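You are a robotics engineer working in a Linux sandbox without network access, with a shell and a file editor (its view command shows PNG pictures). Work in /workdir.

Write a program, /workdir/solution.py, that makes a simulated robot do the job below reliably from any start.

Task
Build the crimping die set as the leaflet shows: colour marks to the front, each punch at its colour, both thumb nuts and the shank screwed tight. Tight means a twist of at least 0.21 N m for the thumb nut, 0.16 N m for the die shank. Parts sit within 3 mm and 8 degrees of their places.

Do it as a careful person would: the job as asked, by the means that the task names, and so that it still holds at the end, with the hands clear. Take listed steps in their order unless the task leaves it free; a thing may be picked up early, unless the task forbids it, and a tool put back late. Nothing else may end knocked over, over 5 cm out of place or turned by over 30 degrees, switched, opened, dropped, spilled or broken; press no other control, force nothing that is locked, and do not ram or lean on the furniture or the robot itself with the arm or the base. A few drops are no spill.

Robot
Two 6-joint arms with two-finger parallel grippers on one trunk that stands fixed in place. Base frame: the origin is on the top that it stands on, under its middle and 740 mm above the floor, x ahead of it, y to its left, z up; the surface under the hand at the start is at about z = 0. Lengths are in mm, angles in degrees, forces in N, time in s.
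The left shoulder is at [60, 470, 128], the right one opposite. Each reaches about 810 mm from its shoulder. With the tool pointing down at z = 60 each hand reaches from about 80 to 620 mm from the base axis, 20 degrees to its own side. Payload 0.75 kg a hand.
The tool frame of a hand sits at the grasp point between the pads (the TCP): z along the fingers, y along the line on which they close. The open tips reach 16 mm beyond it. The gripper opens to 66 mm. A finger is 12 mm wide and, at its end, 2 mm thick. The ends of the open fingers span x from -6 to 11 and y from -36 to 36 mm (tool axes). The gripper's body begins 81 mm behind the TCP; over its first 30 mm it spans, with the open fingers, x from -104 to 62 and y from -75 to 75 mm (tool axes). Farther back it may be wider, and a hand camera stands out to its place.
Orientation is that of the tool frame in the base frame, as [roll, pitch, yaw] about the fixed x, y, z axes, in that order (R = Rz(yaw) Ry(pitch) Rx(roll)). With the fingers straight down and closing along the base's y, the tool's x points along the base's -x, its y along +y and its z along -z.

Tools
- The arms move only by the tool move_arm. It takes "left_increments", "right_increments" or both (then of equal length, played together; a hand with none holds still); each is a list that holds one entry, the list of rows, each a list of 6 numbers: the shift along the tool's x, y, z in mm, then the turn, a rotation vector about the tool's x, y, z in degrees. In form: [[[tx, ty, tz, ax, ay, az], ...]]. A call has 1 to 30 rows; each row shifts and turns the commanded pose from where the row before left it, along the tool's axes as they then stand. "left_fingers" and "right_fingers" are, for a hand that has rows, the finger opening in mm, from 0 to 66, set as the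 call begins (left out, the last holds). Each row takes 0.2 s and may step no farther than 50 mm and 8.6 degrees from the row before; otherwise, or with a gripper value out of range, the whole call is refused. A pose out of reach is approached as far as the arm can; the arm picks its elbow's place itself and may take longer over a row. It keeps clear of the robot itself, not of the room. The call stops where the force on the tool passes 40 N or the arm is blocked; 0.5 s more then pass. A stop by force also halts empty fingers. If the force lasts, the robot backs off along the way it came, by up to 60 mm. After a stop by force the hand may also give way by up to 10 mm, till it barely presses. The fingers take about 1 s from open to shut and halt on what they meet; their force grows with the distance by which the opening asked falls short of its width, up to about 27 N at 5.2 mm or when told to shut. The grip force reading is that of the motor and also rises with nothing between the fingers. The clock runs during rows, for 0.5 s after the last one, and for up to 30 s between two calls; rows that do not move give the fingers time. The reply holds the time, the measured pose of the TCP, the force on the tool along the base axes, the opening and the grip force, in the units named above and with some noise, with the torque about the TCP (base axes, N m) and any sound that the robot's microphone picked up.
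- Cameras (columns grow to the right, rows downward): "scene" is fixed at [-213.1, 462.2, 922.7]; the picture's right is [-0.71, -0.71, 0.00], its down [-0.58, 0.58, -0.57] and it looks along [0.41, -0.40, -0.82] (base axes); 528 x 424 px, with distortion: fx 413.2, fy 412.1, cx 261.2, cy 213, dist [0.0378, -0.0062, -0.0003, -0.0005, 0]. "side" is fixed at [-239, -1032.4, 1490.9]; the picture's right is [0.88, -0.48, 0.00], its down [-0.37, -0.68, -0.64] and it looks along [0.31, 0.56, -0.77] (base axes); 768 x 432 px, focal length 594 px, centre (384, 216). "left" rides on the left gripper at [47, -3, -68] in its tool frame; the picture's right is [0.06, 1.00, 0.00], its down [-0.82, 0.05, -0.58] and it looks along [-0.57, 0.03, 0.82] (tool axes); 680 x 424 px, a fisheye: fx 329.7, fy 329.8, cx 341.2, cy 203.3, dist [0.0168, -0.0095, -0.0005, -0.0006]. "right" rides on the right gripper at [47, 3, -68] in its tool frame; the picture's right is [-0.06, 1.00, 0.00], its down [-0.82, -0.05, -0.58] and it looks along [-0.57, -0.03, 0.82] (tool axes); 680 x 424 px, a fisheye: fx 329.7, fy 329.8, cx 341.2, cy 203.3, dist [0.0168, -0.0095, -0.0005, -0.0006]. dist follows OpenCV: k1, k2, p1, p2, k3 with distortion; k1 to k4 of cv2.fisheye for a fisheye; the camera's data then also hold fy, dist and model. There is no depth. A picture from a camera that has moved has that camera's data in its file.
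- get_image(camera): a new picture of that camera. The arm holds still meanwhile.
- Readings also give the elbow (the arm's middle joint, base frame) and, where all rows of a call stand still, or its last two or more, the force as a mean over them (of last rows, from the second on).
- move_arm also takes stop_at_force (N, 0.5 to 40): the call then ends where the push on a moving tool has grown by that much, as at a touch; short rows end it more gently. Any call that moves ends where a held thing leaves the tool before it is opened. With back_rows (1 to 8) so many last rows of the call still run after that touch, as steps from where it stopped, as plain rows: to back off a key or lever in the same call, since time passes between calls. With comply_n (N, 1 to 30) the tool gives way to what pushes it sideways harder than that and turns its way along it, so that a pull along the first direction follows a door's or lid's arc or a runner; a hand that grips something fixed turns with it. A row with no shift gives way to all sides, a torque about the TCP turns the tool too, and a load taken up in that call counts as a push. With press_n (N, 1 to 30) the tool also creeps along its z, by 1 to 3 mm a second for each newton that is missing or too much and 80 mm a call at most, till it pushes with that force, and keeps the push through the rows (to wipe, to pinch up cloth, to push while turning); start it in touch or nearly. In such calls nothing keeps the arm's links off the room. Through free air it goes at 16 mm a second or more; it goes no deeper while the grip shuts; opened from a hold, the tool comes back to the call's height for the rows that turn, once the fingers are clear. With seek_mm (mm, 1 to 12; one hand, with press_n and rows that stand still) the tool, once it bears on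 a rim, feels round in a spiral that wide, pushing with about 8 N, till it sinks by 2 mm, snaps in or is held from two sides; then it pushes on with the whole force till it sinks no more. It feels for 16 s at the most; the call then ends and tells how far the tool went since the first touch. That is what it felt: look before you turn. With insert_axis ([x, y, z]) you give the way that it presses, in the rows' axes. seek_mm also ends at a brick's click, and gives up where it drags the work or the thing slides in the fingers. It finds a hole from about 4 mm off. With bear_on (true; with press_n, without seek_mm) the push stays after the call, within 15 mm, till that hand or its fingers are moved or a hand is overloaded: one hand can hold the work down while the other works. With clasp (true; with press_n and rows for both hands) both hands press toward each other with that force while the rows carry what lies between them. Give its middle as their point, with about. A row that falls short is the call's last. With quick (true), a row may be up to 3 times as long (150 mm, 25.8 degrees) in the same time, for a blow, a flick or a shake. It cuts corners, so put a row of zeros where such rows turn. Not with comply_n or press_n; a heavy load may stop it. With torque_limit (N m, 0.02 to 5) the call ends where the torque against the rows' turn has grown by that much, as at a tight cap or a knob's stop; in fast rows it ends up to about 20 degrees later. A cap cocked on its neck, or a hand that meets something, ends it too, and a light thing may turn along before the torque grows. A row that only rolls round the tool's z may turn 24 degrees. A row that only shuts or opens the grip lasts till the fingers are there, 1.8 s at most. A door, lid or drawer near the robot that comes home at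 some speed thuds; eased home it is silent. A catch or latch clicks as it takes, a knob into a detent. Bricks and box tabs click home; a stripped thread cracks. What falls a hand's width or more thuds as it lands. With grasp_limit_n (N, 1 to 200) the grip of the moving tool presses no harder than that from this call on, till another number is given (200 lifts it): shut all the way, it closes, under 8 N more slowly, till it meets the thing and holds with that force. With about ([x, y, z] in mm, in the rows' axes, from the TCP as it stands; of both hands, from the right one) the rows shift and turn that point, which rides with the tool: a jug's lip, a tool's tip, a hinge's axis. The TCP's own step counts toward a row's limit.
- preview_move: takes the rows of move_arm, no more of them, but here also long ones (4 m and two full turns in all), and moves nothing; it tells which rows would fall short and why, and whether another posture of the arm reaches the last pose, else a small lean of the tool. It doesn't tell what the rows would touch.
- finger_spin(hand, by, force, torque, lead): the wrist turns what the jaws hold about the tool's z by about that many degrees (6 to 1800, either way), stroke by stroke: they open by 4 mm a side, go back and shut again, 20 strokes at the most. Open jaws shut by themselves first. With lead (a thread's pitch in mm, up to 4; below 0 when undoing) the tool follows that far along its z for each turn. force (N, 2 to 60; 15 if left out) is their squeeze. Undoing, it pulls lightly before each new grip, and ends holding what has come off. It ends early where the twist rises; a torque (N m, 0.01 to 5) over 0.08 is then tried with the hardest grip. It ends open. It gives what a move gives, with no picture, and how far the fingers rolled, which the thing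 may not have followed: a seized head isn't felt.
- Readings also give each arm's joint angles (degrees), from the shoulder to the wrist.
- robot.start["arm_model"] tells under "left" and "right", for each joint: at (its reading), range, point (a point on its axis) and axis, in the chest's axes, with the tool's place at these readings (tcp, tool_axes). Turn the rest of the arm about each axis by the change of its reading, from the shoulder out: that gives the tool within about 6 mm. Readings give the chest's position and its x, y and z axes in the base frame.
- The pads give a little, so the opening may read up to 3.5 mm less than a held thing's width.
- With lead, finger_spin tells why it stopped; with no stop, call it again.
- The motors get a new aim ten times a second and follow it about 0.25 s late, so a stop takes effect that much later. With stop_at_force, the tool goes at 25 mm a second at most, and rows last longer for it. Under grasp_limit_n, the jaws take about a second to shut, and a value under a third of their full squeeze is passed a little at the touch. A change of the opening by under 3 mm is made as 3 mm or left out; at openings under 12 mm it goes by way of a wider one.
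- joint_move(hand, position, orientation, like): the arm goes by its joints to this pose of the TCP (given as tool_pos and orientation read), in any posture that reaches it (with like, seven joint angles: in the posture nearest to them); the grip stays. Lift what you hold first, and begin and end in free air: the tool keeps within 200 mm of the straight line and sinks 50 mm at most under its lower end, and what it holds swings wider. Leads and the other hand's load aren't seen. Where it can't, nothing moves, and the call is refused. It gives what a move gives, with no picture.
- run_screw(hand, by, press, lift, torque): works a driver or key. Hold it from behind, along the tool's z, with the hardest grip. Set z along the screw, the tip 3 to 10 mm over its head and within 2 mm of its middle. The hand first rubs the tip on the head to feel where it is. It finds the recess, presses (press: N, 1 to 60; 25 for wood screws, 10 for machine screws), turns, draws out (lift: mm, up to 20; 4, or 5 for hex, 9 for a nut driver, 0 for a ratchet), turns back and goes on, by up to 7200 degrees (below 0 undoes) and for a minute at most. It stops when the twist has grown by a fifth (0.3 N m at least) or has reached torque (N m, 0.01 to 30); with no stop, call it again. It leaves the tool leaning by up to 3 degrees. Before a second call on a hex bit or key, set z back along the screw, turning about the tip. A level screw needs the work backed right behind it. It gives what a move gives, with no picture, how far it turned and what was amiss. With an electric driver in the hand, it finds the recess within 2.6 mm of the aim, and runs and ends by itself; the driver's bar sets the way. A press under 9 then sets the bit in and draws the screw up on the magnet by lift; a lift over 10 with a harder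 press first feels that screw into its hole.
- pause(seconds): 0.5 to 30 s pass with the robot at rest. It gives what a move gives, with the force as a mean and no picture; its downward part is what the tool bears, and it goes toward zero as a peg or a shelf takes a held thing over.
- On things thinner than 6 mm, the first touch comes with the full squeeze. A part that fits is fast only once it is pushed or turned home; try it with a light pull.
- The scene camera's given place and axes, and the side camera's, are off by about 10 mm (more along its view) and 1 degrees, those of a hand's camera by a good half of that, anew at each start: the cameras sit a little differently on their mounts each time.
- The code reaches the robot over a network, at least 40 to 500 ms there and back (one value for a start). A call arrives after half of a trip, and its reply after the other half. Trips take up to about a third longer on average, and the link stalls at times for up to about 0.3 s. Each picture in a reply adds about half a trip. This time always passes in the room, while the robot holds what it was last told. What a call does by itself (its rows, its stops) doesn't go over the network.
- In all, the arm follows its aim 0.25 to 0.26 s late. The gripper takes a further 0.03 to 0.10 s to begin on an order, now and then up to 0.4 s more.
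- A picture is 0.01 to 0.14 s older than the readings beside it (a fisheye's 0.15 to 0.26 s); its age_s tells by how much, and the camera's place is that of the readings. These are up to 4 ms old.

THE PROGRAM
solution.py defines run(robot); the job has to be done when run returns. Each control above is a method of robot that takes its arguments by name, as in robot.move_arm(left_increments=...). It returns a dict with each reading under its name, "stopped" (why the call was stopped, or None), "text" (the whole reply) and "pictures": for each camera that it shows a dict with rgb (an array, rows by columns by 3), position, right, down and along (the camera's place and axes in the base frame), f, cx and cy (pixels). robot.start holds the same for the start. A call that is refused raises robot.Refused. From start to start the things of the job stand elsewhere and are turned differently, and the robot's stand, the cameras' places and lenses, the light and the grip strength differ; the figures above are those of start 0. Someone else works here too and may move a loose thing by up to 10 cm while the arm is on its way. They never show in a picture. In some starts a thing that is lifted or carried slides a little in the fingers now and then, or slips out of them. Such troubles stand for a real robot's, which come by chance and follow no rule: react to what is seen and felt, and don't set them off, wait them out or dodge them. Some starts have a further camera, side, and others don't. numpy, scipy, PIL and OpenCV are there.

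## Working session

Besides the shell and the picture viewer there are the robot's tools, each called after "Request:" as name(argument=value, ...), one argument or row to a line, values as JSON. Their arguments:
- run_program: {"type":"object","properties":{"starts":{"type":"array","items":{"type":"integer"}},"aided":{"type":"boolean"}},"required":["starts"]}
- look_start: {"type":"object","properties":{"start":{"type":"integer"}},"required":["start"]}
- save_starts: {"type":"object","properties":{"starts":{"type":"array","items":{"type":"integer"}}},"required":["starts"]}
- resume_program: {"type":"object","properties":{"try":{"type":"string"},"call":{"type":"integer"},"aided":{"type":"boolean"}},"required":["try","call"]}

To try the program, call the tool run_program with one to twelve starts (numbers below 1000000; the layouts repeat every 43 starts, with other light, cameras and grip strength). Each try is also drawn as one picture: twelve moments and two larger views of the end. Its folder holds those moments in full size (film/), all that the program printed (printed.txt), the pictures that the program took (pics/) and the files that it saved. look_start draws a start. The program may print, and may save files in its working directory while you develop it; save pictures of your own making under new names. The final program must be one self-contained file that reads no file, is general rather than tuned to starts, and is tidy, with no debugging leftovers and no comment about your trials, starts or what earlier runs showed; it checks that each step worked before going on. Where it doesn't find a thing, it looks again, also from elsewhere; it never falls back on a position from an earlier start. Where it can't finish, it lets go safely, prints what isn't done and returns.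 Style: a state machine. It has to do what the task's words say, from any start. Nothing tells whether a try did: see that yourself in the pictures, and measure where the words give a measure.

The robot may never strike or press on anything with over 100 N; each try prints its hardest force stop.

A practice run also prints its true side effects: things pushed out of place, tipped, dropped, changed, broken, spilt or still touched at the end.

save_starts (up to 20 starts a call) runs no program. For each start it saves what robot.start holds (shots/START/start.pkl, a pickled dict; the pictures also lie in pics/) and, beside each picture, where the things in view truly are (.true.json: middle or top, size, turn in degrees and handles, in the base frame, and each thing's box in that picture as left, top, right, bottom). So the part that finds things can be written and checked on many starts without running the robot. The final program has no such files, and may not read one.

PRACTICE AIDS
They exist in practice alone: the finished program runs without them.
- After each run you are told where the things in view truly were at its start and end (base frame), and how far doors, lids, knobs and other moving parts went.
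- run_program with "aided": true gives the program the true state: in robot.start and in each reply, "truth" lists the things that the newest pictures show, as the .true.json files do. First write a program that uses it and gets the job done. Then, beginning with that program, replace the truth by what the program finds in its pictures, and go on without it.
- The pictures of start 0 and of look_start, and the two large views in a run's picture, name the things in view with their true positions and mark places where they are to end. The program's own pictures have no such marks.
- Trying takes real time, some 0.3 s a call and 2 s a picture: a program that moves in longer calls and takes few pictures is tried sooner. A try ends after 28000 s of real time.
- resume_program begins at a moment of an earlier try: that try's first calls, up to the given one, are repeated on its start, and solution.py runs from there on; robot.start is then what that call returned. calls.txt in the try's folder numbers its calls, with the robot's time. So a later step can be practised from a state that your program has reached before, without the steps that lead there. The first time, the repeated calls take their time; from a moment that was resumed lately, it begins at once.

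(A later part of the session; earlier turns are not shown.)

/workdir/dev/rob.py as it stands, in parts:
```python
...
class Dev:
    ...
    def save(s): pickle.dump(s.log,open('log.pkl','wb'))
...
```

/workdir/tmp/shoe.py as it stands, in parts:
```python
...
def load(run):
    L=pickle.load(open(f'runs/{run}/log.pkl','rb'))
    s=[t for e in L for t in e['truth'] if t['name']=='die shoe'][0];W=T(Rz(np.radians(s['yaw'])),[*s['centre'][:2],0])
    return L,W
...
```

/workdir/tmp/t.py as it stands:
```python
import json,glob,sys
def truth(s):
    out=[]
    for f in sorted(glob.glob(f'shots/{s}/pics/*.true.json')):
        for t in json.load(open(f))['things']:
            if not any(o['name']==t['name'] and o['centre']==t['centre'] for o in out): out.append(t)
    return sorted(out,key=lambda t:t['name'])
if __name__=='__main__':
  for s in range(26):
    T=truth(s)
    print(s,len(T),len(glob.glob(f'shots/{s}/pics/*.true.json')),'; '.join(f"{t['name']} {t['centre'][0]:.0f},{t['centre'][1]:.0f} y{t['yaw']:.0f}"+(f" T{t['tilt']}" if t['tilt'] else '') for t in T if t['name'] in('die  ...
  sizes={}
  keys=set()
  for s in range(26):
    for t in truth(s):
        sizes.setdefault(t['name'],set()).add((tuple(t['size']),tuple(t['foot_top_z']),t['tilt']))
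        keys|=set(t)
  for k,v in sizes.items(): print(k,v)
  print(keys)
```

View /workdir/tmp/a.png

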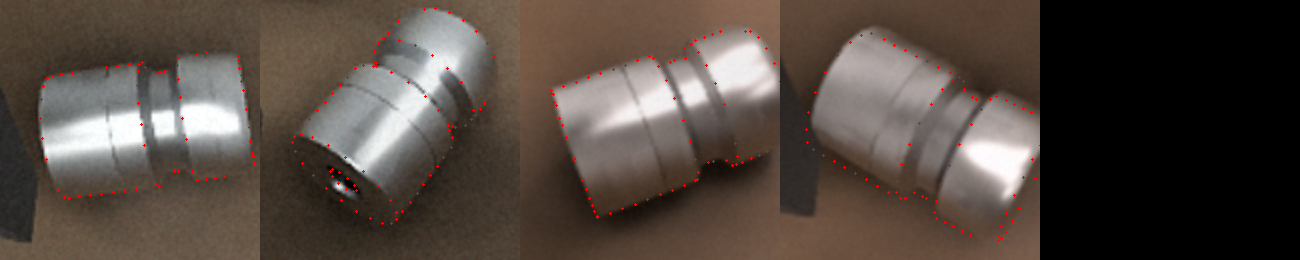

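```bash
mkdir -p /workdir/src; cd /workdir; cat > src/1_geometry.py <<'E'
"""Builds the crimping die set with two arms, guided by the hand cameras.

Lengths are in mm and angles in degrees unless a name says otherwise. Poses are 4 x 4 matrices.
The world frame is the base frame with z = 0 on the table. The shoe's frame has x along the
shoe and its front toward -y; a part's frame has z along its holes and z = 0 at its foot.
"""
from dataclasses import dataclass, field
from functools import cached_property
from itertools import product

import cv2
import numpy as np
from scipy.optimize import least_squares
from scipy.spatial import ConvexHull
from scipy.spatial.transform import Rotation
import os, pickle, time  #D
np.set_printoptions(precision=1, suppress=True, linewidth=200)  #D
NOTES = []  #D
def note(*a):  #D
    NOTES.append(' '.join(f'{x:.2f}' if isinstance(x, float) else str(x) for x in a))  #D
    if os.path.basename(os.getcwd()) != 'workdir': open('notes.txt', 'a').write(NOTES[-1] + '\n')  #D


# ---------------------------------------------------------------- poses

def rotation(vector):
    """Rotation matrix of a rotation vector in degrees."""
    x, y, z = vector = np.radians(vector)
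    angle = np.sqrt(vector @ vector)
    if angle < 1e-12:
        return np.eye(3)
    cross = np.array([[0, -z, y], [z, 0, -x], [-y, x, 0]]) / angle
    return np.eye(3) + np.sin(angle) * cross + (1 - np.cos(angle)) * cross @ cross


def pose(place=(0, 0, 0), turn=(0, 0, 0)):
    matrix = np.eye(4)
    matrix[:3, :3] = rotation(turn)
    matrix[:3, 3] = place
    return matrix


def shift(x=0.0, y=0.0, z=0.0):
    matrix = np.eye(4)
    matrix[:3, 3] = x, y, z
    return matrix


def about_x(angle):
    return pose(turn=(angle, 0, 0))


def about_y(angle):
    return pose(turn=(0, angle, 0))


def about_z(angle):
    return pose(turn=(0, 0, angle))


def inverse(matrix):
    result = np.eye(4)
    result[:3, :3] = matrix[:3, :3].T
    result[:3, 3] = -matrix[:3, :3].T @ matrix[:3, 3]
    return result


def twist(matrix):
    """Shift and rotation vector of a pose, as six numbers."""
    return np.r_[matrix[:3, 3], Rotation.from_matrix(matrix[:3, :3]).as_rotvec(degrees=True)]


def untwist(six):
    return pose(six[:3], six[3:])


def apply(matrix, points):
    return np.asarray(points, float) @ matrix[:3, :3].T + matrix[:3, 3]


def heading(matrix):
    return np.degrees(np.arctan2(matrix[1, 0], matrix[0, 0]))


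def on_table(x, y, yaw=0.0):
    return pose((x, y, 0), (0, 0, yaw))


def levelled(matrix):
    """The same pose with its z axis swung to the vertical."""
    result = matrix.copy()
    axis = np.cross(matrix[:3, 2], (0, 0, 1))
    angle = np.degrees(np.arctan2(norm(axis), matrix[2, 2]))
    result[:3, :3] = rotation(axis / (norm(axis) + 1e-12) * angle) @ matrix[:3, :3]
    return result


def apart(a, b):
    """Horizontal distance of two poses."""
    return norm(a[:2, 3] - b[:2, 3])


def norm(vector, axis=None):
    return np.linalg.norm(vector, axis=axis)


def unit(vectors):
    return vectors / (np.linalg.norm(vectors, axis=-1, keepdims=True) + 1e-12)


def pointing_down(yaw, lean=0.0):
    """Tool orientation whose camera faces the heading yaw; a positive lean points it ahead."""
    return about_z(yaw) @ about_y(180 - lean)


# ---------------------------------------------------------------- kinematics

SHOULDER = {"left": np.array([60, 470, 128.0]), "right": np.array([60, -470, 128.0])}
JOINT_SIGNS = {"left": np.array([-1, 1, 1, -1, 1, -1]), "right": np.ones(6)}
JOINT_LOW = np.array([-150, -95, 14, -120, 10, -168])
JOINT_HIGH = np.array([150, 67, 165, 120, 120, 168])
ELBOW_OFFSET, UPPER_ARM, FOREARM, HAND = 60.0, 300.0, 300.0, 199.75


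def forward(side, q):
    elbow = shift(*SHOULDER[side]) @ about_z(q[0]) @ about_y(q[1]) @ shift(ELBOW_OFFSET, 0, UPPER_ARM)
    wrist = elbow @ about_y(q[2]) @ shift(z=FOREARM)
    return wrist @ about_z(q[3]) @ about_y(q[4]) @ about_z(q[5]) @ shift(z=HAND)


def backward(side, tool):
    """Joint angles of a tool pose; a pose beyond reach gives the stretched arm."""
    x, y, z = tool[:3, 3] - HAND * tool[:3, 2] - SHOULDER[side]
    out, upper = np.hypot(x, y), np.hypot(ELBOW_OFFSET, UPPER_ARM)
    bend = np.arccos(np.clip((out ** 2 + z ** 2 - upper ** 2 - FOREARM ** 2) / (2 * upper * FOREARM), -1, 1))
    crook = np.arctan2(ELBOW_OFFSET, UPPER_ARM)
    lift = np.arctan2(out, z) - np.arctan2(FOREARM * np.sin(bend), upper + FOREARM * np.cos(bend)) - crook
    q1, q2, q3 = np.degrees([np.arctan2(y, x), lift, bend + crook])
    rest = (rotation((0, 0, q1)) @ rotation((0, q2 + q3, 0))).T @ tool[:3, :3]
    wrist = np.arctan2(rest[1, 2], rest[0, 2]), np.arccos(np.clip(rest[2, 2], -1, 1)), np.arctan2(rest[2, 1], -rest[2, 0])
    return np.r_[q1, q2, q3, np.degrees(wrist)]


def joint_room(q):
    """How far the joints are from their nearest limit."""
    return min((q - JOINT_LOW).min(), (JOINT_HIGH - q).min())


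E
cat > src/2_shapes.py <<'E'
# ---------------------------------------------------------------- shapes

class Shape:
    """A rigid thing as sampled edges, flanks of turned surfaces, and convex solids."""

    FACES = 18

    def __init__(self):
        self.edges = np.zeros((0, 6))       # point, tangent
        self.flanks = np.zeros((0, 9))      # point on the axis, axis, radius, slope, side
        self.planes = np.zeros((0, self.FACES, 4))
        self.corners = []

    def line(self, a, b, count):
        a, b = np.array(a, float), np.array(b, float)
        points = a + np.arange(1, count + 1)[:, None] / (count + 1) * (b - a)
        self.edges = np.vstack([self.edges, np.c_[points, np.tile(unit(b - a), (count, 1))]])
        return self

    def loop(self, corners, spacing):
        for a, b in zip(corners, corners[1:] + corners[:1]):
            self.line(a, b, max(2, round(norm(np.subtract(a, b)) / spacing)))
        return self

    def rectangle(self, a, b, z, x=0, y=0, spacing=4):
        return self.loop([(x - a, y - b, z), (x + a, y - b, z), (x + a, y + b, z), (x - a, y + b, z)], spacing)

    def circle(self, radius, z, x=0, y=0):
        angles = np.linspace(0, 2 * np.pi, int(8 + 1.4 * radius), endpoint=False)
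        c, s, zero = np.cos(angles), np.sin(angles), 0 * angles
        self.edges = np.vstack([self.edges, np.c_[x + radius * c, y + radius * s, z + zero, -s, c, zero]])
        return self

    def solid(self, corners):
        corners = np.array(corners, float)
        planes = np.unique(ConvexHull(corners).equations.round(4), axis=0)
        planes = planes[np.arange(self.FACES) % len(planes)]
        self.planes = np.concatenate([self.planes, planes[None]])
        self.corners.append(corners)
        return self

    def box(self, a, b, low, high, x=0, y=0):
        steps = 2 + int(a // 25)
        return self.solid(list(product(np.linspace(x - a, x + a, steps), (y - b, y + b), (low, high))))

    def block(self, a, b, low, high, x=0, y=0, spacing=4):
        """A box with all its edges."""
        self.rectangle(a, b, low, x, y, spacing).rectangle(a, b, high, x, y, spacing)
        for i, j in product((x - a, x + a), (y - b, y + b)):
            self.line((i, j, low), (i, j, high), max(1, round((high - low) / spacing)))
        return self.box(a, b, low, high, x, y)

    def rod(self, radius, low, high, x=0, y=0, top=None):
        """A cylinder, or with top a cone, whose flanks count as edges."""
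        top = radius if top is None else top
        count = int(np.clip((high - low) / 3, 1, 14))
        for u, side in product(np.arange(1, count + 1) / (count + 1), (1, -1)):
            flank = x, y, low + u * (high - low), 0, 0, 1, radius + u * (top - radius), (top - radius) / (high - low), side
            self.flanks = np.vstack([self.flanks, flank])
        angles = np.arange(16) * np.pi / 8
        return self.solid([(x + r * np.cos(a), y + r * np.sin(a), z) for r, z in ((radius, low), (top, high)) for a in angles])

    def drum(self, radius, low, high):
        """A cylinder with both its rims."""
        return self.rod(radius, low, high).circle(radius, low).circle(radius, high)

    def moved(self, matrix):
        result, turn = Shape(), matrix[:3, :3].T
        result.edges = np.c_[apply(matrix, self.edges[:, :3]), self.edges[:, 3:] @ turn]
        result.flanks = np.c_[apply(matrix, self.flanks[:, :3]), self.flanks[:, 3:6] @ turn, self.flanks[:, 6:]]
        normals = self.planes[..., :3] @ turn
        result.planes = np.dstack([normals, self.planes[..., 3] - normals @ matrix[:3, 3]])
        result.corners = [apply(matrix, corners) for corners in self.corners]
        return result

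    def __add__(self, other):
        result = Shape()
        result.edges = np.vstack([self.edges, other.edges])
        result.flanks = np.vstack([self.flanks, other.flanks])
        result.planes = np.concatenate([self.planes, other.planes])
        result.corners = self.corners + other.corners
        return result

    @cached_property
    def bounds(self):
        return np.array([(corners.min(0), corners.max(0)) for corners in self.corners]).reshape(-1, 2, 3)

    @cached_property
    def cloud(self):
        """Points that cover the solids closely enough to test for collisions."""
        points = [np.vstack(self.corners), self.edges[:, :3], self.flanks[:, :3]]
        return np.vstack(points)

    def outline(self, eye):
        """Points and tangents of all edges and flanks as seen from eye."""
        centre, axis, (radius, slope, side) = self.flanks[:, :3], self.flanks[:, 3:6], self.flanks[:, 6:].T
        height = ((eye - centre) * axis).sum(1)
        across = eye - centre - height[:, None] * axis
        cos = (radius + slope * height) / (norm(across, 1) + 1e-9)
        sin = side * np.sqrt(np.maximum(1 - cos ** 2, 0))
        out = cos[:, None] * unit(across) + sin[:, None] * np.cross(axis, unit(across))
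        flanks = np.c_[centre + radius[:, None] * out, unit(axis + slope[:, None] * out)][abs(cos) < 1]
        both = np.vstack([self.edges, flanks])
        return both[:, :3], both[:, 3:]

    def hides(self, eye, points, grow=-0.25):
        """Which points lie behind a solid, as seen from eye."""
        hidden = np.zeros(len(points), bool)
        for planes in self.planes:
            start = planes[:, :3] @ eye + planes[:, 3] - grow
            rate = (points - eye) @ planes[:, :3].T + 1e-9
            crossing = -start / rate
            enter = np.where(rate < 0, crossing, 0).max(1, initial=0)
            hidden |= enter < np.where(rate > 0, crossing, 1).min(1, initial=1)
        return hidden

    def clearance(self, points, enough=40.0):
        """Least distance of the points from the solids, up to enough; below zero inside."""
        low, high = self.bounds[:, 0] - enough, self.bounds[:, 1] + enough
        least = enough
        for i in np.flatnonzero((points.max(0) > low).all(1) & (points.min(0) < high).all(1)):
            near = points[((points > low[i]) & (points < high[i])).all(1)]
            if len(near):
                least = min(least, (near @ self.planes[i, :, :3].T + self.planes[i, :, 3]).max(1).min())
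        return least


# ---------------------------------------------------------------- the gripper

OPEN = 66.0
TIP = np.array([3.5, 0.0, 16.0])     # middle of the fingers' ends, in the tool frame
FINGER_SECTIONS = (                  # z, then the spans in x and, from the gripping face outward, in y
    (16, -1.2, 8.8, 0.0, 1.0), (-38, -21, 19.2, 5.4, 26), (-46, -24, 30, 6, 28), (-66, -27, 33, 8, 30), (-81, -22, 22, 8, 30))
BODY_BOXES = (                       # rail, hand camera, front bracket, motor
    ((-22, 22), (-75, 75), (-111, -81)), ((38, 62), (-12, 12), (-82, -58)),
    ((-104, -40), (-23, 23), (-125, -81)), ((-35, 35), (-40, 40), (-215, -111)))


def finger_section(section, gap, side):
    z, x0, x1, y0, y1 = section
    return [(x, side * (gap / 2 + y), z) for x in (x0, x1) for y in (y0, y1)]


def fingers(gap):
    """Both fingers as solids, in the tool frame."""
    shape = Shape()
    for side, (a, b) in product((1, -1), ((0, 2), (1, 5))):
        shape.solid([p for section in FINGER_SECTIONS[a:b] for p in finger_section(section, gap, side)])
    return shape


def finger_edges(gap):
    """The edges that the fingers show to their own camera."""
    shape = Shape()
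    for side in (1, -1):
        near, far, outer, inner = ((x, side * (gap / 2 + y), z) for x, y, z in (
            (8.74, 0.23, 16.36), (-1.14, -0.19, 15.07), (17.8, 22.8, -31.5), (-23.5, 6.15, -45.4)))
        shape.line(near, outer, 22).line(near, far, 4).line(far, inner, 22)
    return shape


def gripper_cloud(gap):
    """Points over the gripper's surface, in the tool frame."""
    sections = np.array(FINGER_SECTIONS)[::-1]
    points = []
    for z, side in product(np.r_[16, 12, np.arange(6, -82, -7)], (1, -1)):
        x0, x1, y0, y1 = (np.interp(z, sections[:, 0], column) for column in sections.T[1:])
        xs, ys = np.linspace(x0, x1, 3 + int((x1 - x0) // 14)), np.linspace(y0, y1, 2 + int((y1 - y0) // 10))
        points += [(x, side * (gap / 2 + y), z) for x, y in product(xs, ys) if x in (x0, x1) or y in (y0, y1)]
    for box, spacing in zip(BODY_BOXES, (13, 9, 10, 30)):
        grid = np.array(list(product(*(np.linspace(a, b, 2 + (b - a) // spacing) for a, b in box))))
        points += list(grid[(grid[:, :, None] == np.array(box)).any((1, 2))])
    return np.array(points)


# ---------------------------------------------------------------- the die set

SHOE_TOP, PILLAR_X, PILLAR_TOP, PIN_TOP, PUNCH_PITCH = 22.0, 76.0, 125.5, 34.0, 24.0
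FRONT_MARK = (76.0, -38.0, SHOE_TOP)


def shoe_shape():
    shape = Shape().block(109.8, 51.8, 1.7, SHOE_TOP, spacing=6).rectangle(38.5, 13.45, 28).rectangle(35.5, 10.55, 28)
    for side in (1, -1):
        x = side * PILLAR_X
        shape.box(38.5, 1.5, SHOE_TOP, 28, y=12 * side).box(1.5, 13.5, SHOE_TOP, 28, x=37 * side)
        shape.rod(7.8, SHOE_TOP, 103.3, x).circle(7.8, 103.3, x).rod(7.8, 103.3, 108.7, x, top=3.9)
        shape.rod(3.9, 108.7, PILLAR_TOP - 0.6, x).circle(3.3, PILLAR_TOP + 0.3, x)
        for pin in ((48 * side, 0), (16 * side, 38), (16 * side, -38)):
            shape.rod(2.85, SHOE_TOP, PIN_TOP - 1.5, *pin).circle(1.85, PIN_TOP, *pin)
    return shape


def anvil_shape():
    shape = Shape().block(35, 10, 0, 21)
    for x in (-24, 0, 24):
        shape.rectangle(7, 10, 24, x).box(7, 10, 21, 24, x)
    return shape


def guide_shape():
    shape = Shape().block(26, 7, 0, 15, spacing=3)
    for side in (1, -1):
        shape.circle(3.25, 15, 16 * side).circle(3.25, 0, 16 * side).box(2, 7, 15, 19, 8.5 * side)
    return shape


def plate_shape(thickness, bore):
    shape = Shape().block(98, 23, 0, thickness, spacing=6)
    for x, z in product((-PILLAR_X, PILLAR_X), (0, thickness)):
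        shape.circle(bore, z, x)
    return shape


def punch_plate_shape():
    shape = plate_shape(12, 12.1)
    for x in (-PUNCH_PITCH, 0, PUNCH_PITCH):
        shape.circle(5, 12, x).rectangle(6.7, 3.9, 12, x, -16.5)
    return shape


def shank_shape():
    shape = Shape().drum(13, 0, 20).rod(10.5, 20, 28).rod(13, 28, 37).circle(13, 28)
    return shape.rod(13, 37, 40, top=11.3).circle(11.3, 40).circle(3.8, 0)


SHOE = shoe_shape()
SHOE_BLOCK = Shape().box(110, 52, 1.7, SHOE_TOP)
MAST = Shape().rod(58, 0, 75).rod(32, 75, 900)
ARM_BASES = Shape().rod(105, 0, 110, *SHOULDER["left"][:2]).rod(105, 0, 110, *SHOULDER["right"][:2])


E
cat > src/3_vision.py <<'E'
# ---------------------------------------------------------------- the hand cameras

WIDTH, HEIGHT = 680, 424
FOCAL, CENTRE = np.array([329.7, 329.8]), np.array([341.2, 203.3])
DISTORTION = np.array([-0.0006, -0.0005, -0.0095, 0.0168, 1.0])
MOUNTS = {"left": pose((47, -2.9, -68.25), (-28.07, -26.45, 83.62)), "right": pose((47, 2.9, -69), (-26.9, -28.5, 90.2))}


def project(points):
    """Pixels of points in the camera's frame."""
    out = np.hypot(points[..., 0], points[..., 1]) + 1e-9
    angle = np.arctan2(out, points[..., 2])
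    return CENTRE + FOCAL * points[..., :2] * (angle * np.polyval(DISTORTION, np.minimum(angle, 1.4) ** 2) / out)[..., None]


def rays(pixels):
    """Unit directions of pixels in the camera's frame."""
    flat = (np.asarray(pixels, float) - CENTRE) / FOCAL
    angle = bent = norm(flat, -1) + 1e-9
    for _ in range(4):
        angle = bent / np.polyval(DISTORTION, angle ** 2)
    return np.concatenate([flat * (np.sin(angle) / bent)[..., None], np.cos(angle)[..., None]], -1)


GRID = 4
GRID_RAYS = rays(np.dstack(np.meshgrid(np.arange(1.5, WIDTH, GRID), np.arange(1.5, HEIGHT, GRID))))


def in_picture(pixels, border=4):
    return ((pixels > border) & (pixels < (WIDTH - border, HEIGHT - border))).all(-1) & (norm(pixels - CENTRE, -1) < 335)


def sample(image, pixels):
    grid = pixels.reshape(len(pixels), -1, 2).astype(np.float32)
    values = cv2.remap(image, grid, None, cv2.INTER_LINEAR, borderMode=cv2.BORDER_REPLICATE)
    return values.reshape(pixels.shape[:-1] + image.shape[2:])


def nearest_edges(lab, pixels, normals, spread):
    """For each pixel, the offset along its normal to the likeliest edge, and that edge's strength."""
    steps = np.arange(-2 * spread - 1.5, 2 * spread + 1.51, 0.5)
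    along = normals[:, ::-1] * (1, -1)
    probes = (pixels[:, None, None] + steps[:, None, None] * normals[:, None, None]
              + np.array([-1.0, 0.0, 1.0])[:, None] * along[:, None, None])
    profile = sample(lab, probes).mean(2)
    slope = norm(profile[:, 3:] - profile[:, :-3], 2) / 1.5
    steps = (steps[3:] + steps[:-3]) / 2
    before, here, after = slope[:, :-2], slope[:, 1:-1], slope[:, 2:]
    score = ((here >= before) & (here > after)) * np.sqrt(np.minimum(here, 12)) * np.exp(-0.5 * (steps[1:-1] / spread) ** 2)
    best = np.arange(len(score)), score.argmax(1)
    a, b, c = before[best], here[best], after[best]
    offset = steps[1:-1][best[1]] + 0.5 * np.clip(0.5 * (a - c) / np.minimum(a - 2 * b + c, -1e-6), -0.5, 0.5)
    return offset, (score[best] > 0) * np.clip((b - 1) / 3, 0, 1)


@dataclass
class Fit:
    """A shape's pose found in a picture, the share of its edges that were seen, and how sure it is."""
    pose: np.ndarray
    support: float = 0.0
    count: int = 0
    information: np.ndarray = field(default_factory=lambda: np.zeros((6, 6)))


class View:
    """A picture from a hand camera, with the joint angles at which it was taken."""

    def __init__(self, arm, rgb):
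        self.arm, self.rgb, self.joints, self.gap = arm, rgb, arm.joints, arm.gap

    @property
    def tool(self):
        return self.arm.tool_at(self.joints)

    @property
    def camera(self):
        return self.tool @ self.arm.mount

    @cached_property
    def lab(self):
        lab = cv2.cvtColor(self.rgb.astype(np.float32) / 255, cv2.COLOR_RGB2Lab) * np.float32([1, 1.3, 1.3])
        return cv2.GaussianBlur(lab, (0, 0), 0.7)

    def pixels(self, points):
        return project(apply(inverse(self.camera), points))

    def ground(self, pixels, height=0.0):
        """Where the pixels' rays meet a level plane."""
        camera = self.camera
        direction = rays(pixels) @ camera[:3, :3].T
        return camera[:3, 3] + direction * ((height - camera[2, 3]) / np.minimum(direction[..., 2], -1e-3))[..., None]

    def covers(self):
        """What is always in the way of the camera: its own fingers."""
        return fingers(self.gap).moved(self.tool)

    def visible(self, shape, place, covers):
        """The shape's edge samples, in its own frame, that the camera sees past the covers."""
        camera = self.camera
        eye = apply(inverse(place), camera[:3, 3])
        points, tangents = shape.outline(eye)
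        world = apply(place, points)
        keep = in_picture(project(apply(inverse(camera), world)))
        points, tangents, world = points[keep], tangents[keep], world[keep]
        keep = ~(shape.hides(eye, points) | covers.hides(camera[:3, 3], world, grow=0.6))
        return points[keep], tangents[keep]

    def image_edges(self, place, points, tangents):
        relative = inverse(self.camera) @ place
        pixels = project(apply(relative, points))
        along = unit(project(apply(relative, points + 0.2 * tangents)) - pixels)
        return pixels, along[:, ::-1] * (-1, 1)

    def slide(self, shape, place, covers, reach):
        """Swings a pose about the camera, by up to reach pixels, to where its edges lie best on the picture's."""
        points, tangents = self.visible(shape, place, covers)
        if len(points) < 8:
            return place
        pixels, normals = self.image_edges(place, points[::1 + len(points) // 250], tangents[::1 + len(points) // 250])
        smooth = cv2.GaussianBlur(self.lab, (0, 0), 1.6)
        shifts = np.array(list(product(range(-reach, reach + 1, 2), repeat=2)))
        gx, gy = (sample(cv2.Sobel(smooth, -1, i, 1 - i) / 8, pixels[:, None] + shifts) for i in (1, 0))
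        nx, ny = normals.T[:, :, None, None]
        score = np.clip(norm(gx * nx + gy * ny, 2) - norm(gx * ny - gy * nx, 2), 0, 2.5).mean(0)
        score *= 1 - 0.15 * (norm(shifts, 1) / reach) ** 2
        middle, camera = pixels.mean(0), self.camera
        swing = pose(turn=np.degrees(np.cross(rays(middle), rays(middle + shifts[score.argmax()]))))
        return camera @ swing @ inverse(camera) @ place

    def fit(self, shape, place, covers, doubt, spreads=(4, 3, 2, 1.5, 1.2, 1.2), start=None):
        """Fits the shape's edges to the picture. doubt is the error expected of place, along and about its own axes."""
        prior = np.diag(1 / np.square(doubt, dtype=float))
        guess = place if start is None else start
        for spread in spreads:
            points, tangents = self.visible(shape, guess, covers)
            if len(points) < 8:
                return Fit(place)
            pixels, normals = self.image_edges(guess, points, tangents)
            offset, strength = nearest_edges(self.lab, pixels, normals, spread)
            relative = inverse(self.camera) @ guess
            nudged = np.array([apply(relative @ untwist(nudge), points) for nudge in np.eye(6) * 1e-3])
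            jacobian = ((project(nudged) - pixels) * normals).sum(2).T / 1e-3
            strayed, step = twist(inverse(place) @ guess), np.zeros(6)
            for _ in range(4):
                weight = 2 * strength / (1 + ((offset - jacobian @ step) / (0.4 * spread)) ** 2) ** 2
                information = jacobian.T @ (jacobian * weight[:, None])
                step = np.linalg.solve(information + prior, jacobian.T @ (weight * offset) - prior @ strayed)
            guess = guess @ untwist(step)
        support = ((abs(offset - jacobian @ step) < 0.8) & (strength > 0.2)).mean()
        return Fit(guess, support, len(points), information)

E
cat > build.py <<'E'
import glob,sys,re
src=''.join(open(f).read() for f in sorted(glob.glob('src/[0-9]*.py')))
if 'final' in sys.argv: src=''.join(l for l in src.splitlines(True) if not l.rstrip().endswith('#D'))
open('solution.py' if 'lib' not in sys.argv else 'tmp/lib.py','w').write(src)
E
python build.py lib; cat > tmp/t6.py <<'E'
import sys; sys.path.insert(0,'tmp')
from lib import *
A=pickle.load(open('tmp/views.pkl','rb'))
class Fake:
    def __init__(s,e): s.mount=e['X'];s.joints=None;s.gap=e['r'][e['h']+'_finger_gap'];s.t=e['C']@inverse(e['X'])
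    def tool_at(s,q): return s.t
ims=[]
for i in (0,3,41,42):
    e=A[i];v=View(Fake(e),e['pic']['rgb']);t=time.time()
    m=fingers(v.gap).moved(inverse(v.arm.mount)).hides(np.zeros(3),GRID_RAYS.reshape(-1,3)*300,grow=.6).reshape(GRID_RAYS.shape[:2]);print(time.time()-t,v.gap)
    m=cv2.resize(m.astype(np.uint8),(680,424),interpolation=cv2.INTER_NEAREST);o=(255*(v.rgb[...,::-1]/255.)**.6).astype(np.uint8);cv2.drawContours(o,cv2.findContours(m,1,1)[0],-1,(0,0,255));ims.append(o)
cv2.imwrite('tmp/a.png',np.vstack([np.hstack(ims[:2]),np.hstack(ims[2:])]))
print(len(gripper_cloud(30)),len(SHOE.edges),len(SHOE.flanks),len(SHOE.planes))
E
python tmp/t6.py
```

```text
0.07927560806274414 66.0
0.035108327865600586 20.1
0.02320384979248047 65.7
0.021336078643798828 65.7
874 446 116 17
```

View /workdir/tmp/a.png

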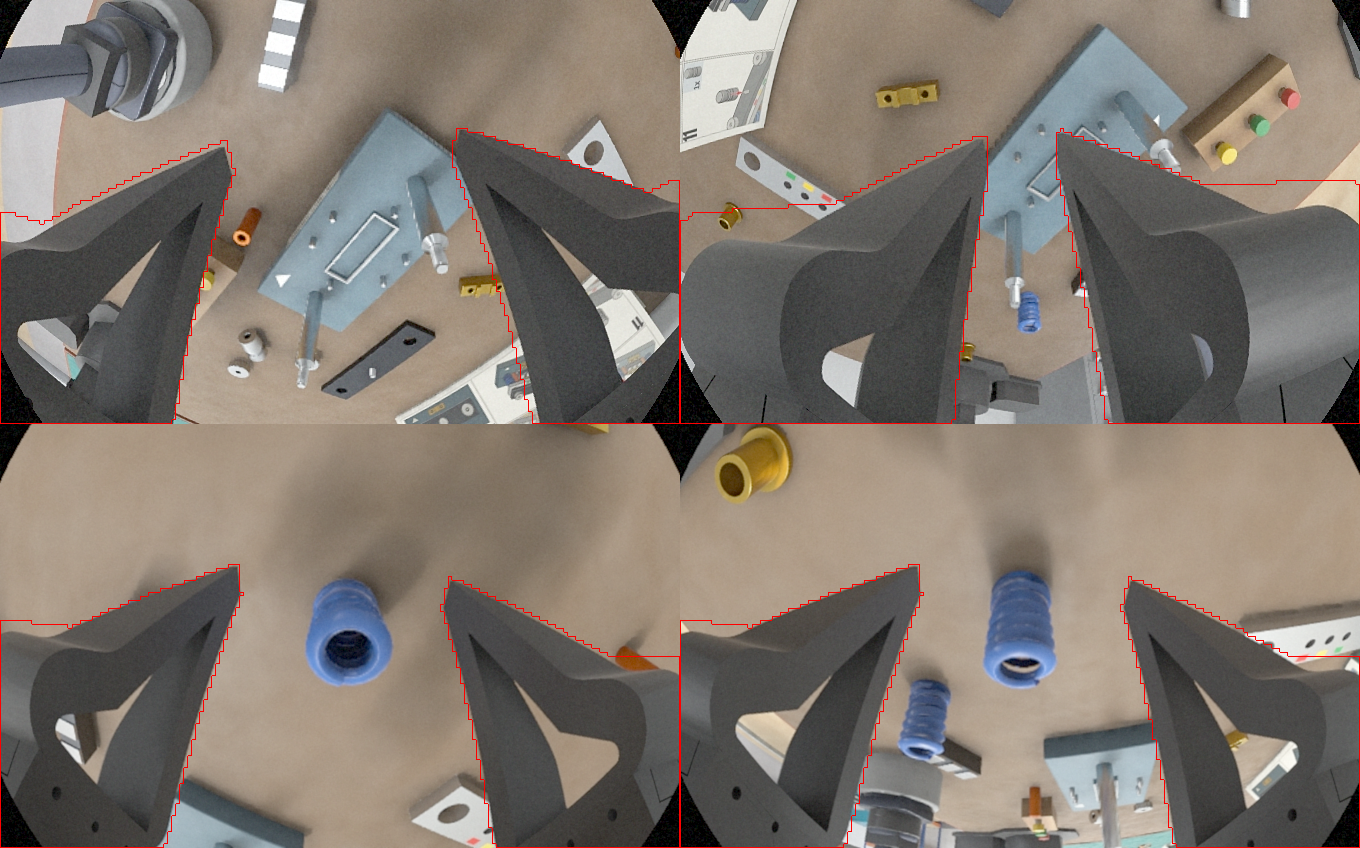

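```bash
cd /workdir; sed -i 's/(-46, -24, 30, 6, 28), (-66, -27, 33, 8, 30)/(-47, -24, 26, 6, 28), (-64, -27, 33, 8, 30)/' src/2_shapes.py
cat > src/3b_colour.py <<'E'
    @cached_property
    def open_pixels(self):
        """1 where the picture shows something other than the fingers or the lens's dark corners."""
        directions = GRID_RAYS.reshape(-1, 3)
        hidden = fingers(self.gap).moved(inverse(self.arm.mount)).hides(np.zeros(3), 300 * directions, grow=0.8)
        clear = (~hidden & (directions[:, 2] > 0.53)).reshape(GRID_RAYS.shape[:2])
        return cv2.resize(clear.astype(np.float32), (WIDTH, HEIGHT), interpolation=cv2.INTER_NEAREST)

    def over_bench(self):
        """1 where an open pixel's ray ends within the working area."""
        x, y, _ = np.moveaxis(self.ground(project(GRID_RAYS)), -1, 0)
        inside = ((x > -100) & (x < 760) & (abs(y) < 640)).astype(np.float32)
        return cv2.resize(inside, (WIDTH, HEIGHT), interpolation=cv2.INTER_NEAREST) * self.open_pixels

    @cached_property
    def tint(self):
        """Per pixel: brightness, redness and blueness as logarithms, counted from those of the table."""
        red, green, blue = np.moveaxis(np.log(cv2.GaussianBlur(self.rgb.astype(np.float32), (0, 0), 0.7) + 6), -1, 0)
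        tint = np.dstack([green, red - green, blue - green])
        bench = tint[::3, ::3][self.over_bench()[::3, ::3] > 0]
        brown = bench[(bench[:, 1] - bench[:, 2] > 0.12) & (bench[:, 0] > 3.3)]
        return tint - np.median(brown if len(brown) else bench, axis=0)

    def likeness(self, colour):
        """Per pixel, from 0 to 1: how well it has this colour."""
        return COLOURS[colour](*np.moveaxis(self.tint, -1, 0)).astype(np.float32) * self.over_bench()

    def silhouette(self, shape, place, origin, size):
        """The shape drawn into a window of the picture."""
        image = np.zeros(size[::-1], np.uint8)
        relative = inverse(self.camera) @ place
        for corners in shape.corners:
            outline = cv2.convexHull(((project(apply(relative, corners)) - origin) * 8).astype(np.int32))
            cv2.fillConvexPoly(image, outline, 1, shift=3)
        return image

    def overlap(self, likeness, shape, place, reach):
        """Slides a lying shape by up to reach pixels to where it covers the colour best; gives the score and the pose."""
        pixels = self.pixels(apply(place, np.vstack(shape.corners)))
        rim = int(np.clip(0.2 * np.ptp(pixels, axis=0).min(), 3, 10))
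        low, high = np.floor(pixels.min(0) - rim - 1).astype(int), np.ceil(pixels.max(0) + rim + 1).astype(int)
        if (high - low).max() > 900:
            return 0.0, place
        inside = self.silhouette(shape, place, low, high - low)
        around = cv2.dilate(inside, np.ones((2 * rim + 1,) * 2, np.uint8)) - inside
        size, middle = tuple((high - low + 2 * reach).tolist()), tuple((low + high - 1) / 2)
        window = np.float32([[1, 0, reach - low[0]], [0, 1, reach - low[1]]])
        colour, seen = (cv2.warpAffine(image, window, size) for image in (likeness, self.open_pixels))
        hit, spill, shown = (cv2.matchTemplate(image, mask.astype(np.float32), cv2.TM_CCORR)
                             for image, mask in ((colour, inside), (colour, around), (seen, inside)))
        score = hit / (np.maximum(shown, 0.6 * inside.sum()) + spill + 1)
        _, best, _, at = cv2.minMaxLoc(score)
        height = np.vstack(shape.corners)[:, 2].mean() + place[2, 3]
        before, after = self.ground(np.array([middle, np.add(middle, at) - reach]), height)
        return best, shift(*(after - before)) @ place

    def blobs(self, likeness, least):
        """Middle, half size and area of the coloured patches, largest first."""
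        _, _, stats, middles = cv2.connectedComponentsWithStats((likeness > 0.5).astype(np.uint8))
        found = [(middle, max(box[2:4]) // 2, box[4]) for box, middle in zip(stats[1:], middles[1:]) if box[4] >= least]
        return sorted(found, key=lambda blob: -blob[2])


def ramp(values, low, high):
    return np.clip((values - low) / (high - low), 0, 1)


COLOURS = {
    "shoe": lambda bright, red, blue: ramp(red, -0.25, -0.35) * ramp(blue, 0.15, 0.25) * ramp(blue, 0.62, 0.5) * ramp(bright, -0.8, -0.5),
}


E
cat > src/5_arm.py <<'E'
# ---------------------------------------------------------------- the arms

class Trouble(Exception):
    """A step did not go as planned."""


class Arm:
    """One arm, its calibration, and the ways to move it. All poses taken and given are true poses."""

    def __init__(self, robot, side):
        self.robot, self.side = robot, side
        self.errors = np.zeros(15)          # joint offsets, camera mount, place of the shoulder
        self.read(robot.start)
        self.aim = self.joints              # joint angles of the commanded pose
        self.aim_known = False
        self.opening = OPEN
        self.sightings = []

    def read(self, reply):
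        side = self.side
        turn = Rotation.from_euler("xyz", reply[side + "_orientation"], degrees=True).as_rotvec(degrees=True)
        self.joints = backward(side, pose(reply[side + "_tool_pos"], turn))
        self.force = np.array(reply[side + "_wrist_force"], float)
        self.gap, self.grip = reply[side + "_finger_gap"], reply[side + "_grasp_force"]
        self.text = reply.get("text", "")
        self.t = reply["t"]  #D

    def tool_at(self, joints, errors=None):
        errors = self.errors if errors is None else errors
        return shift(*errors[12:]) @ forward(self.side, joints + errors[:6])

    def joints_for(self, tool):
        return backward(self.side, shift(*-self.errors[12:]) @ tool) - self.errors[:6]

    def room(self, tool):
        return joint_room(self.joints_for(tool))

    @property
    def tool(self):
        return self.tool_at(self.joints)

    @property
    def mount(self):
        return MOUNTS[self.side] @ untwist(self.errors[6:12])

    def look(self, tag=""):
        reply = self.robot.get_image(camera=self.side)
        view = View(self, reply["pictures"][self.side]["rgb"])
        view.n = len(VIEWS)  #D
        VIEWS.append(dict(side=self.side, tag=tag, joints=self.joints, gap=self.gap, errors=self.errors.copy(), t=self.t, truth=reply.get("truth")))  #D
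        np.save(f"v{view.n:03d}.npy", view.rgb); pickle.dump((VIEWS, MOVES), open("log.pkl", "wb"))  #D
        return view

    def call(self, control, **arguments):
        try:
            reply = getattr(self.robot, control)(**arguments)
        except self.robot.Refused as refusal:
            raise Trouble(f"{control} was refused: {refusal}") from refusal
        self.read(reply)
        if reply["stopped"] or "out of reach" in self.text:
            self.aim, self.aim_known = self.joints, False
            note("STOPPED", self.side, control, reply["stopped"], [l for l in self.text.split("\n") if "reach" in l])  #D
            return False
        return True

    def send(self, aims, opening=None, rest=0, **options):
        """Runs through the joint aims, one row each. Tells whether the arm got through unstopped."""
        self.opening = self.opening if opening is None else float(np.clip(opening, 0, OPEN))
        aims = list(aims)
        aims += [aims[-1] if aims else self.aim] * rest
        for first in range(0, len(aims), 30):
            tools = [forward(self.side, q) for q in [self.aim] + aims[first:first + 30]]
            rows = [twist(inverse(a) @ b).round(4).tolist() for a, b in zip(tools, tools[1:])]
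            before = self.joints  #D
            self.aim = aims[first:first + 30][-1]
            if not self.call("move_arm", **{self.side + "_increments": [rows], self.side + "_fingers": self.opening}, **options):
                return False
            MOVES.append((self.side, self.t, before, self.aim, self.joints, self.force, self.gap, self.grip, len(rows), self.aim_known))  #D
        return True

    def regain_aim(self):
        """Commands a pose outright, so that the commanded pose is known again. Only in free air."""
        aim = self.joints + self.sag(self.joints)
        tool = forward(self.side, aim)
        self.aim_known = self.call(
            "joint_move", hand=self.side, position=tool[:3, 3].tolist(),
            orientation=Rotation.from_matrix(tool[:3, :3]).as_euler("xyz", degrees=True).tolist(),
            like=np.insert(aim * JOINT_SIGNS[self.side], 2, 0).tolist())
        self.aim = aim if self.aim_known else self.joints

    def sag(self, joints):
        """How far the commands have to lie beyond the joints to bear the arm's weight."""
        return np.zeros(6)

    def sweep(self, path, opening=None, speed=1.0):
        """Moves through free air along straight lines in joint space, starting and ending gently."""
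        fine = [self.aim]
        for q in path:
            fine += list(np.linspace(fine[-1], q + self.sag(q), 13)[1:])
        tools = [forward(self.side, q) for q in fine]
        steps = np.array([twist(inverse(a) @ b) for a, b in zip(tools, tools[1:])])
        length = np.r_[0, np.cumsum(np.maximum(norm(steps[:, :3], 1) / (44 * speed), norm(steps[:, 3:], 1) / 7.6) + 1e-6)]
        pace = np.r_[0.3, 0.7, np.ones(max(0, int(np.ceil(length[-1] - 2)))), 0.7, 0.3]
        marks = np.cumsum(pace) / pace.sum() * length[-1]
        aims = np.array([np.interp(marks, length, column) for column in np.transpose(fine)]).T
        if not self.send(aims, opening, rest=1):
            raise Trouble(f"the {self.side} arm was stopped on its way")

    def note_sighting(self, view, thing, fit):
        """Keeps a fit of the shoe or the fingers for the calibration."""
        doubt = np.linalg.inv(fit.information + 1e-4 * np.eye(6)) + np.diag(np.square([0.25] * 3 + [0.1] * 3))
        self.sightings.append((thing, view.joints, inverse(view.camera) @ fit.pose, np.linalg.cholesky(np.linalg.inv(doubt)).T))

    def misfit(self, errors, shoe):
        mount = MOUNTS[self.side] @ untwist(errors[6:12])
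        expected = np.array([1, 0.5, 0.5, 5, 5, 5, 8, 8, 8, 0.7, 0.7, 0.7, 10, 10, 10])
        terms = [errors / expected]
        for thing, joints, seen, weight in self.sightings:
            frame = inverse(shoe) @ self.tool_at(joints, errors) if thing == "shoe" else np.eye(4)
            terms.append(weight @ twist(frame @ mount @ seen))
        return np.concatenate(terms)


VIEWS, MOVES = [], []  #D
def calibrate(arms, shoe):
    """Fits the arms' errors and the shoe's place to all sightings; gives the shoe's pose."""
    def misfit(x):
        return np.concatenate([arm.misfit(errors, on_table(*x[:3])) for arm, errors in zip(arms, x[3:].reshape(-1, 15))])

    start = np.r_[shoe[:2, 3], heading(shoe), np.concatenate([arm.errors for arm in arms])]
    best = least_squares(misfit, start, loss="soft_l1", f_scale=2, max_nfev=8).x
    for arm, errors in zip(arms, best[3:].reshape(-1, 15)):
        arm.errors = errors
    note("calib", best[:3], [len(a.sightings) for a in arms], float(np.sqrt((misfit(best) ** 2).mean())), *[a.errors for a in arms])  #D
    return on_table(*best[:3])


E
cat > src/6_bench.py <<'E'
# ---------------------------------------------------------------- the bench and the ways across it

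SIGHT = np.array([341.0, 120.0])     # the pixel at which things are looked at: clear of the fingers
TRAVEL_MARGIN = 24.0


class Bench:
    """What is known to stand on the table."""

    def __init__(self):
        self.shoe = None
        self.parts = []
        self.leaflet = Shape().box(150, 370, 0, 330, x=650)
        self.rack = Shape()

    def obstacles(self, without=None):
        shape = MAST + ARM_BASES + self.leaflet + self.rack
        if self.shoe is None:
            return shape + Shape().box(300, 450, 0, 135, x=300)
        shape += SHOE.moved(self.shoe)
        for part in self.parts:
            if part is not without and part.pose is not None:
                shape += part.kind.shape.moved(part.pose)
        return shape


def free_space(obstacles, cloud, tool, enough=40.0):
    points = apply(tool, cloud)
    return min(obstacles.clearance(points, enough), points[:, 2].min())


def raised(arm, joints, height):
    """Joint angles that lift the tool to the height, or as near to it as the arm gets."""
    tool = arm.tool_at(joints)
    lifted = shift(z=max(0.0, height - tool[2, 3])) @ tool
    inward = unit(np.r_[SHOULDER[arm.side][:2] - tool[:2, 3], 0])
    for pull in (0, 15, 30, 50, 75, 100, -25, -50):
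        candidate = arm.joints_for(shift(*pull * inward) @ lifted)
        if joint_room(candidate) > 0:
            return candidate
    return joints


def route(arm, goal, obstacles, cloud):
    """Joint waypoints from where the arm is to the goal: up, across and down, no higher than needed."""
    def space(q):
        return free_space(obstacles, cloud, arm.tool_at(q))

    def leg(a, b):
        count = 2 + int(abs(a - b) @ (9, 9, 7, 4, 4, 2) / 18)
        return min(space(q) for q in np.linspace(a, b, count))

    start, end = arm.joints, arm.joints_for(goal)
    margins = min(TRAVEL_MARGIN, space(start) - 4), TRAVEL_MARGIN, min(TRAVEL_MARGIN, space(end) - 4)
    if abs(start - end).max() < 25 and leg(start, end) >= max(min(margins), 8):
        return [end]
    chance, best = np.random.default_rng(0), (-np.inf, None)
    for height, scatter in [(h, 0) for h in (0, 110, 150, 185, 220, 260)] + [(240, s) for s in range(6, 30)]:
        up, over = raised(arm, start, height), raised(arm, end, height)
        middle = np.clip((up + over) / 2 + scatter * chance.normal(size=6), JOINT_LOW, JOINT_HIGH)
        spare = min(leg(start, up) - margins[0], min(leg(up, middle), leg(middle, over)) - margins[1], leg(over, end) - margins[2])
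        best = max(best, (spare, [up, middle, over, end]), key=lambda option: option[0])
        if spare >= 0:
            break
    if best[0] < -12:
        raise Trouble(f"no clear way for the {arm.side} arm")
    return best[1]


def viewpoints(arm, target, distances, leans, yaws=range(0, 360, 20)):
    """Reachable tool poses from which the camera sees the target clear of the fingers."""
    sight = arm.mount[:3, :3] @ rays(SIGHT)
    for distance, lean, yaw in product(distances, leans, yaws):
        tool = pointing_down(yaw, lean)
        tool[:3, 3] = target - tool[:3, :3] @ (arm.mount[:3, 3] + distance * sight)
        if arm.room(tool) > 3 and norm(tool[:2, 3] - SHOULDER[arm.side][:2]) > 170:
            yield tool, distance, lean


E
cat > src/8_job.py <<'E'
# ---------------------------------------------------------------- the job

class Job:
    def __init__(self, robot):
        self.arms = [Arm(robot, "right"), Arm(robot, "left")]
        self.bench = Bench()
        self.views = []
        self.active = None

    def use(self, arm):
        if self.active not in (None, arm):
            self.park(self.active)
        self.active = arm

    def park(self, arm):
        self.travel(arm, shift(330, SHOULDER[arm.side][1], 230) @ pointing_down(0))

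    def travel(self, arm, goal, opening=None):
        if not arm.aim_known:
            arm.regain_aim()
        arm.sweep(route(arm, goal, self.bench.obstacles(), gripper_cloud(OPEN)), opening)

    def view_of(self, arm, target, distances, leans, tag=""):
        """Goes to the handiest clear viewpoint and takes a picture; None if there is none."""
        def effort(option):
            tool, distance, lean = option
            return abs(arm.joints_for(tool) - arm.joints) @ (1, 1, 1, 0.7, 0.7, 0.4) / 4 + 40 * distances.index(distance) + 25 * leans.index(lean)

        obstacles, cloud = self.bench.obstacles(), gripper_cloud(OPEN)
        for tool, _, _ in sorted(viewpoints(arm, np.array(target, float), distances, leans), key=effort):
            if free_space(obstacles, cloud, tool) > TRAVEL_MARGIN + 5:
                self.use(arm)
                self.travel(arm, tool, OPEN)
                return arm.look(tag)
        return None

    def sight_fingers(self, view, first):
        edges, tool = finger_edges(view.gap), view.tool
        starts = [tool @ shift(x, 0, z) for x, z in product((-8, 0, 8), repeat=2)] if first else [tool]
        fits = [view.fit(edges, tool, Shape(), (8, 8, 8, 0.7, 0.7, 0.7), (9, 6, 4, 2, 1.5, 1.2) if first else (3, 2, 1.2, 1.2), start) for start in starts]
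        best = max(fits, key=lambda fit: fit.support)
        note("fingers", view.n, best.support, twist(inverse(tool) @ best.pose))  #D
        if best.support > 0.7:
            view.arm.note_sighting(view, "fingers", best)

    def guess_shoe(self, view):
        """Looks for the shoe by its colour and edges in one picture."""
        likeness = view.likeness("shoe")
        best = Fit(np.eye(4))
        for middle, size, _ in view.blobs(likeness, 2500)[:2]:
            x, y, _ = view.ground(middle, SHOE_TOP)
            options = [view.overlap(likeness, SHOE_BLOCK, on_table(x, y, yaw), 40) for yaw in range(0, 180, 6)]
            score, place = max(options, key=lambda option: option[0])
            if score > 0.5:
                place = view.overlap(likeness, SHOE_BLOCK, place, 10)[1]
                fit = view.fit(SHOE, place, view.covers(), (25, 25, 25, 6, 6, 6), (9, 7, 5, 4, 3, 2, 1.5, 1.2, 1.2))
                best = max(best, fit, key=lambda fit: fit.support * fit.count)
        note("guess", view.n, best.support, best.count, best.pose[:3, 3], heading(best.pose))  #D
        return best

    def sight_shoe(self, view):
        shoe, covers = self.bench.shoe, view.covers()
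        if any(thing == "shoe" for thing, *_ in view.arm.sightings):
            fit = view.fit(SHOE, shoe, covers, (15, 15, 15, 4, 4, 4), (5, 4, 3, 2, 1.5, 1.2, 1.2), view.slide(SHOE, shoe, covers, 24))
        else:
            fit = self.guess_shoe(view)
            if fit.pose[:3, 0] @ shoe[:3, 0] < 0:
                fit = view.fit(SHOE, fit.pose @ about_z(180), covers, (5, 5, 5, 2, 2, 2), (1.2,))
        note("shoe", view.n, view.arm.side, fit.support, fit.count, twist(inverse(shoe) @ fit.pose))  #D
        if fit.support > 0.62 and fit.count > 150:
            view.arm.note_sighting(view, "shoe", fit)
            return True
        return False

    def survey(self):
        for arm in self.arms:
            side = np.sign(SHOULDER[arm.side][1])
            for x, y in ((230, 350), (400, 350), (520, 300), (500, 90), (370, 110), (230, 100), (80, 110), (90, 280)):
                view = self.view_of(arm, (x, side * y, 0), (350, 420), (-12, 0, 12), "survey")
                if view:
                    self.views.append(view)
        for arm in self.arms:
            for i, view in enumerate([view for view in self.views if view.arm is arm][:3]):
                self.sight_fingers(view, first=not arm.sightings)
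                calibrate([arm], np.eye(4))

    def calibrate_arms(self):
        blue = sorted(self.views, key=lambda view: -view.likeness("shoe").sum())
        fit = max((self.guess_shoe(view) for view in blue[:4]), key=lambda fit: fit.support * fit.count)
        self.bench.shoe = on_table(*fit.pose[:2, 3], heading(fit.pose))
        for arm in self.arms[::-1]:
            obstacles, cloud = self.bench.obstacles(), gripper_cloud(OPEN)
            options = [(arm.joints_for(tool), tool, distance)
                       for tool, distance, _ in viewpoints(arm, self.bench.shoe[:3, 3] + (0, 0, 30), (250, 300, 360, 440), (-25, -10, 5, 20, 35))
                       if tool[2, 3] > 150 and free_space(obstacles, cloud, tool, 60) > 50]
            chosen = [min(options, key=lambda option: option[2] + abs(option[0][3:] - (0, 70, 0)).sum())]
            for _ in range(7):
                chosen.append(max(options, key=lambda option: min(norm((option[0] - q) * (1, 1, 1, 1, 1, 0.6)) for q, _, _ in chosen) - option[2] / 6))
            self.use(arm)
            while chosen:
                _, tool, _ = chosen.pop(int(np.argmin([abs(q - arm.joints).max() for q, _, _ in chosen])))
                self.travel(arm, tool)
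                view = arm.look("calibrate")
                self.views.append(view)
                if self.sight_shoe(view):
                    self.bench.shoe = calibrate(self.arms, self.bench.shoe)
        for view in self.views[:16]:
            self.sight_shoe(view)
        self.bench.shoe = calibrate(self.arms, self.bench.shoe)
        pickle.dump((self.bench.shoe, {a.side: a.errors for a in self.arms}), open("cal.pkl", "wb"))  #D


def run(robot):
    job = Job(robot)
    job.survey()
    job.calibrate_arms()
    job.arms[0].look("end")
    print(job.arms[0].t, time.process_time())
E
python build.py; python -c "import ast;ast.parse(open('solution.py').read())"
```

```text
(no output)
```

Request:
run_program(
  starts=[0],
)

```text
start 0: the program ran to its end; ended at 119 s after 70 calls; force stops 0; side effects: none; picture: runs/011_start0/film.png
truly, at the start (base frame, mm): die shoe middle [256.0, -182.0, 63.0], turned 32.0 degrees; anvil middle [321.0, 69.0, 12.0], turned -99.0 degrees; strip guide middle [160.0, 179.0, 10.0], turned 76.0 degrees; stop post middle [390.0, -26.0, 20.0], turned -41.0 degrees; die spring middle [373.0, 17.0, 25.0], turned 176.0 degrees; guide bush middle [350.0, 225.0, 14.0], turned -38.0 degrees; strip guide middle [523.0, 363.0, 10.0], turned 151.0 degrees; stop post middle [410.0, 280.0, 20.0], turned -51.0 degrees; die spring middle [128.0, 361.0, 25.0], turned -56.0 degrees; guide bush middle [275.0, 180.0, 14.0], turned 179.0 degrees; punch plate middle [461.0, -14.0, 6.0], turned 84.0 degrees; wire punch middle [268.0, -435.0, 26.0], turned -104.0 degrees; sleeve punch middle [288.0, -354.0, 26.0], turned -104.0 degrees; trim punch middle [278.0, -394.0, 26.0], turned -104.0 degrees; top plate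 middle [211.0, -20.0, 11.0], turned -179.0 degrees; thumb nut middle [445.0, -241.0, 8.0], turned -76.0 degrees
truly, at the end (base frame, mm): die shoe middle [256.0, -182.0, 63.0], turned 32.0 degrees; anvil middle [321.0, 69.0, 12.0], turned -99.0 degrees; strip guide middle [160.0, 179.0, 10.0], turned 76.0 degrees; stop post middle [390.0, -26.0, 20.0], turned -41.0 degrees; die spring middle [373.0, 17.0, 25.0], turned 176.0 degrees; guide bush middle [350.0, 225.0, 14.0], turned -38.0 degrees; strip guide middle [523.0, 363.0, 10.0], turned 151.0 degrees; stop post middle [410.0, 280.0, 20.0], turned -51.0 degrees; die spring middle [128.0, 361.0, 25.0], turned -56.0 degrees; guide bush middle [275.0, 180.0, 14.0], turned 179.0 degrees; punch plate middle [461.0, -14.0, 6.0], turned 84.0 degrees; wire punch middle [268.0, -435.0, 26.0], turned -104.0 degrees; sleeve punch middle [288.0, -354.0, 26.0], turned -104.0 degrees; trim punch middle [278.0, -394.0, 26.0], turned -104.0 degrees; top plate middle [211.0, -20.0, 11.0], turned -179.0 degrees; thumb nut middle [445.0, -241.0, 8.0], turned -76.0 degrees
116.2 13.967824524
```

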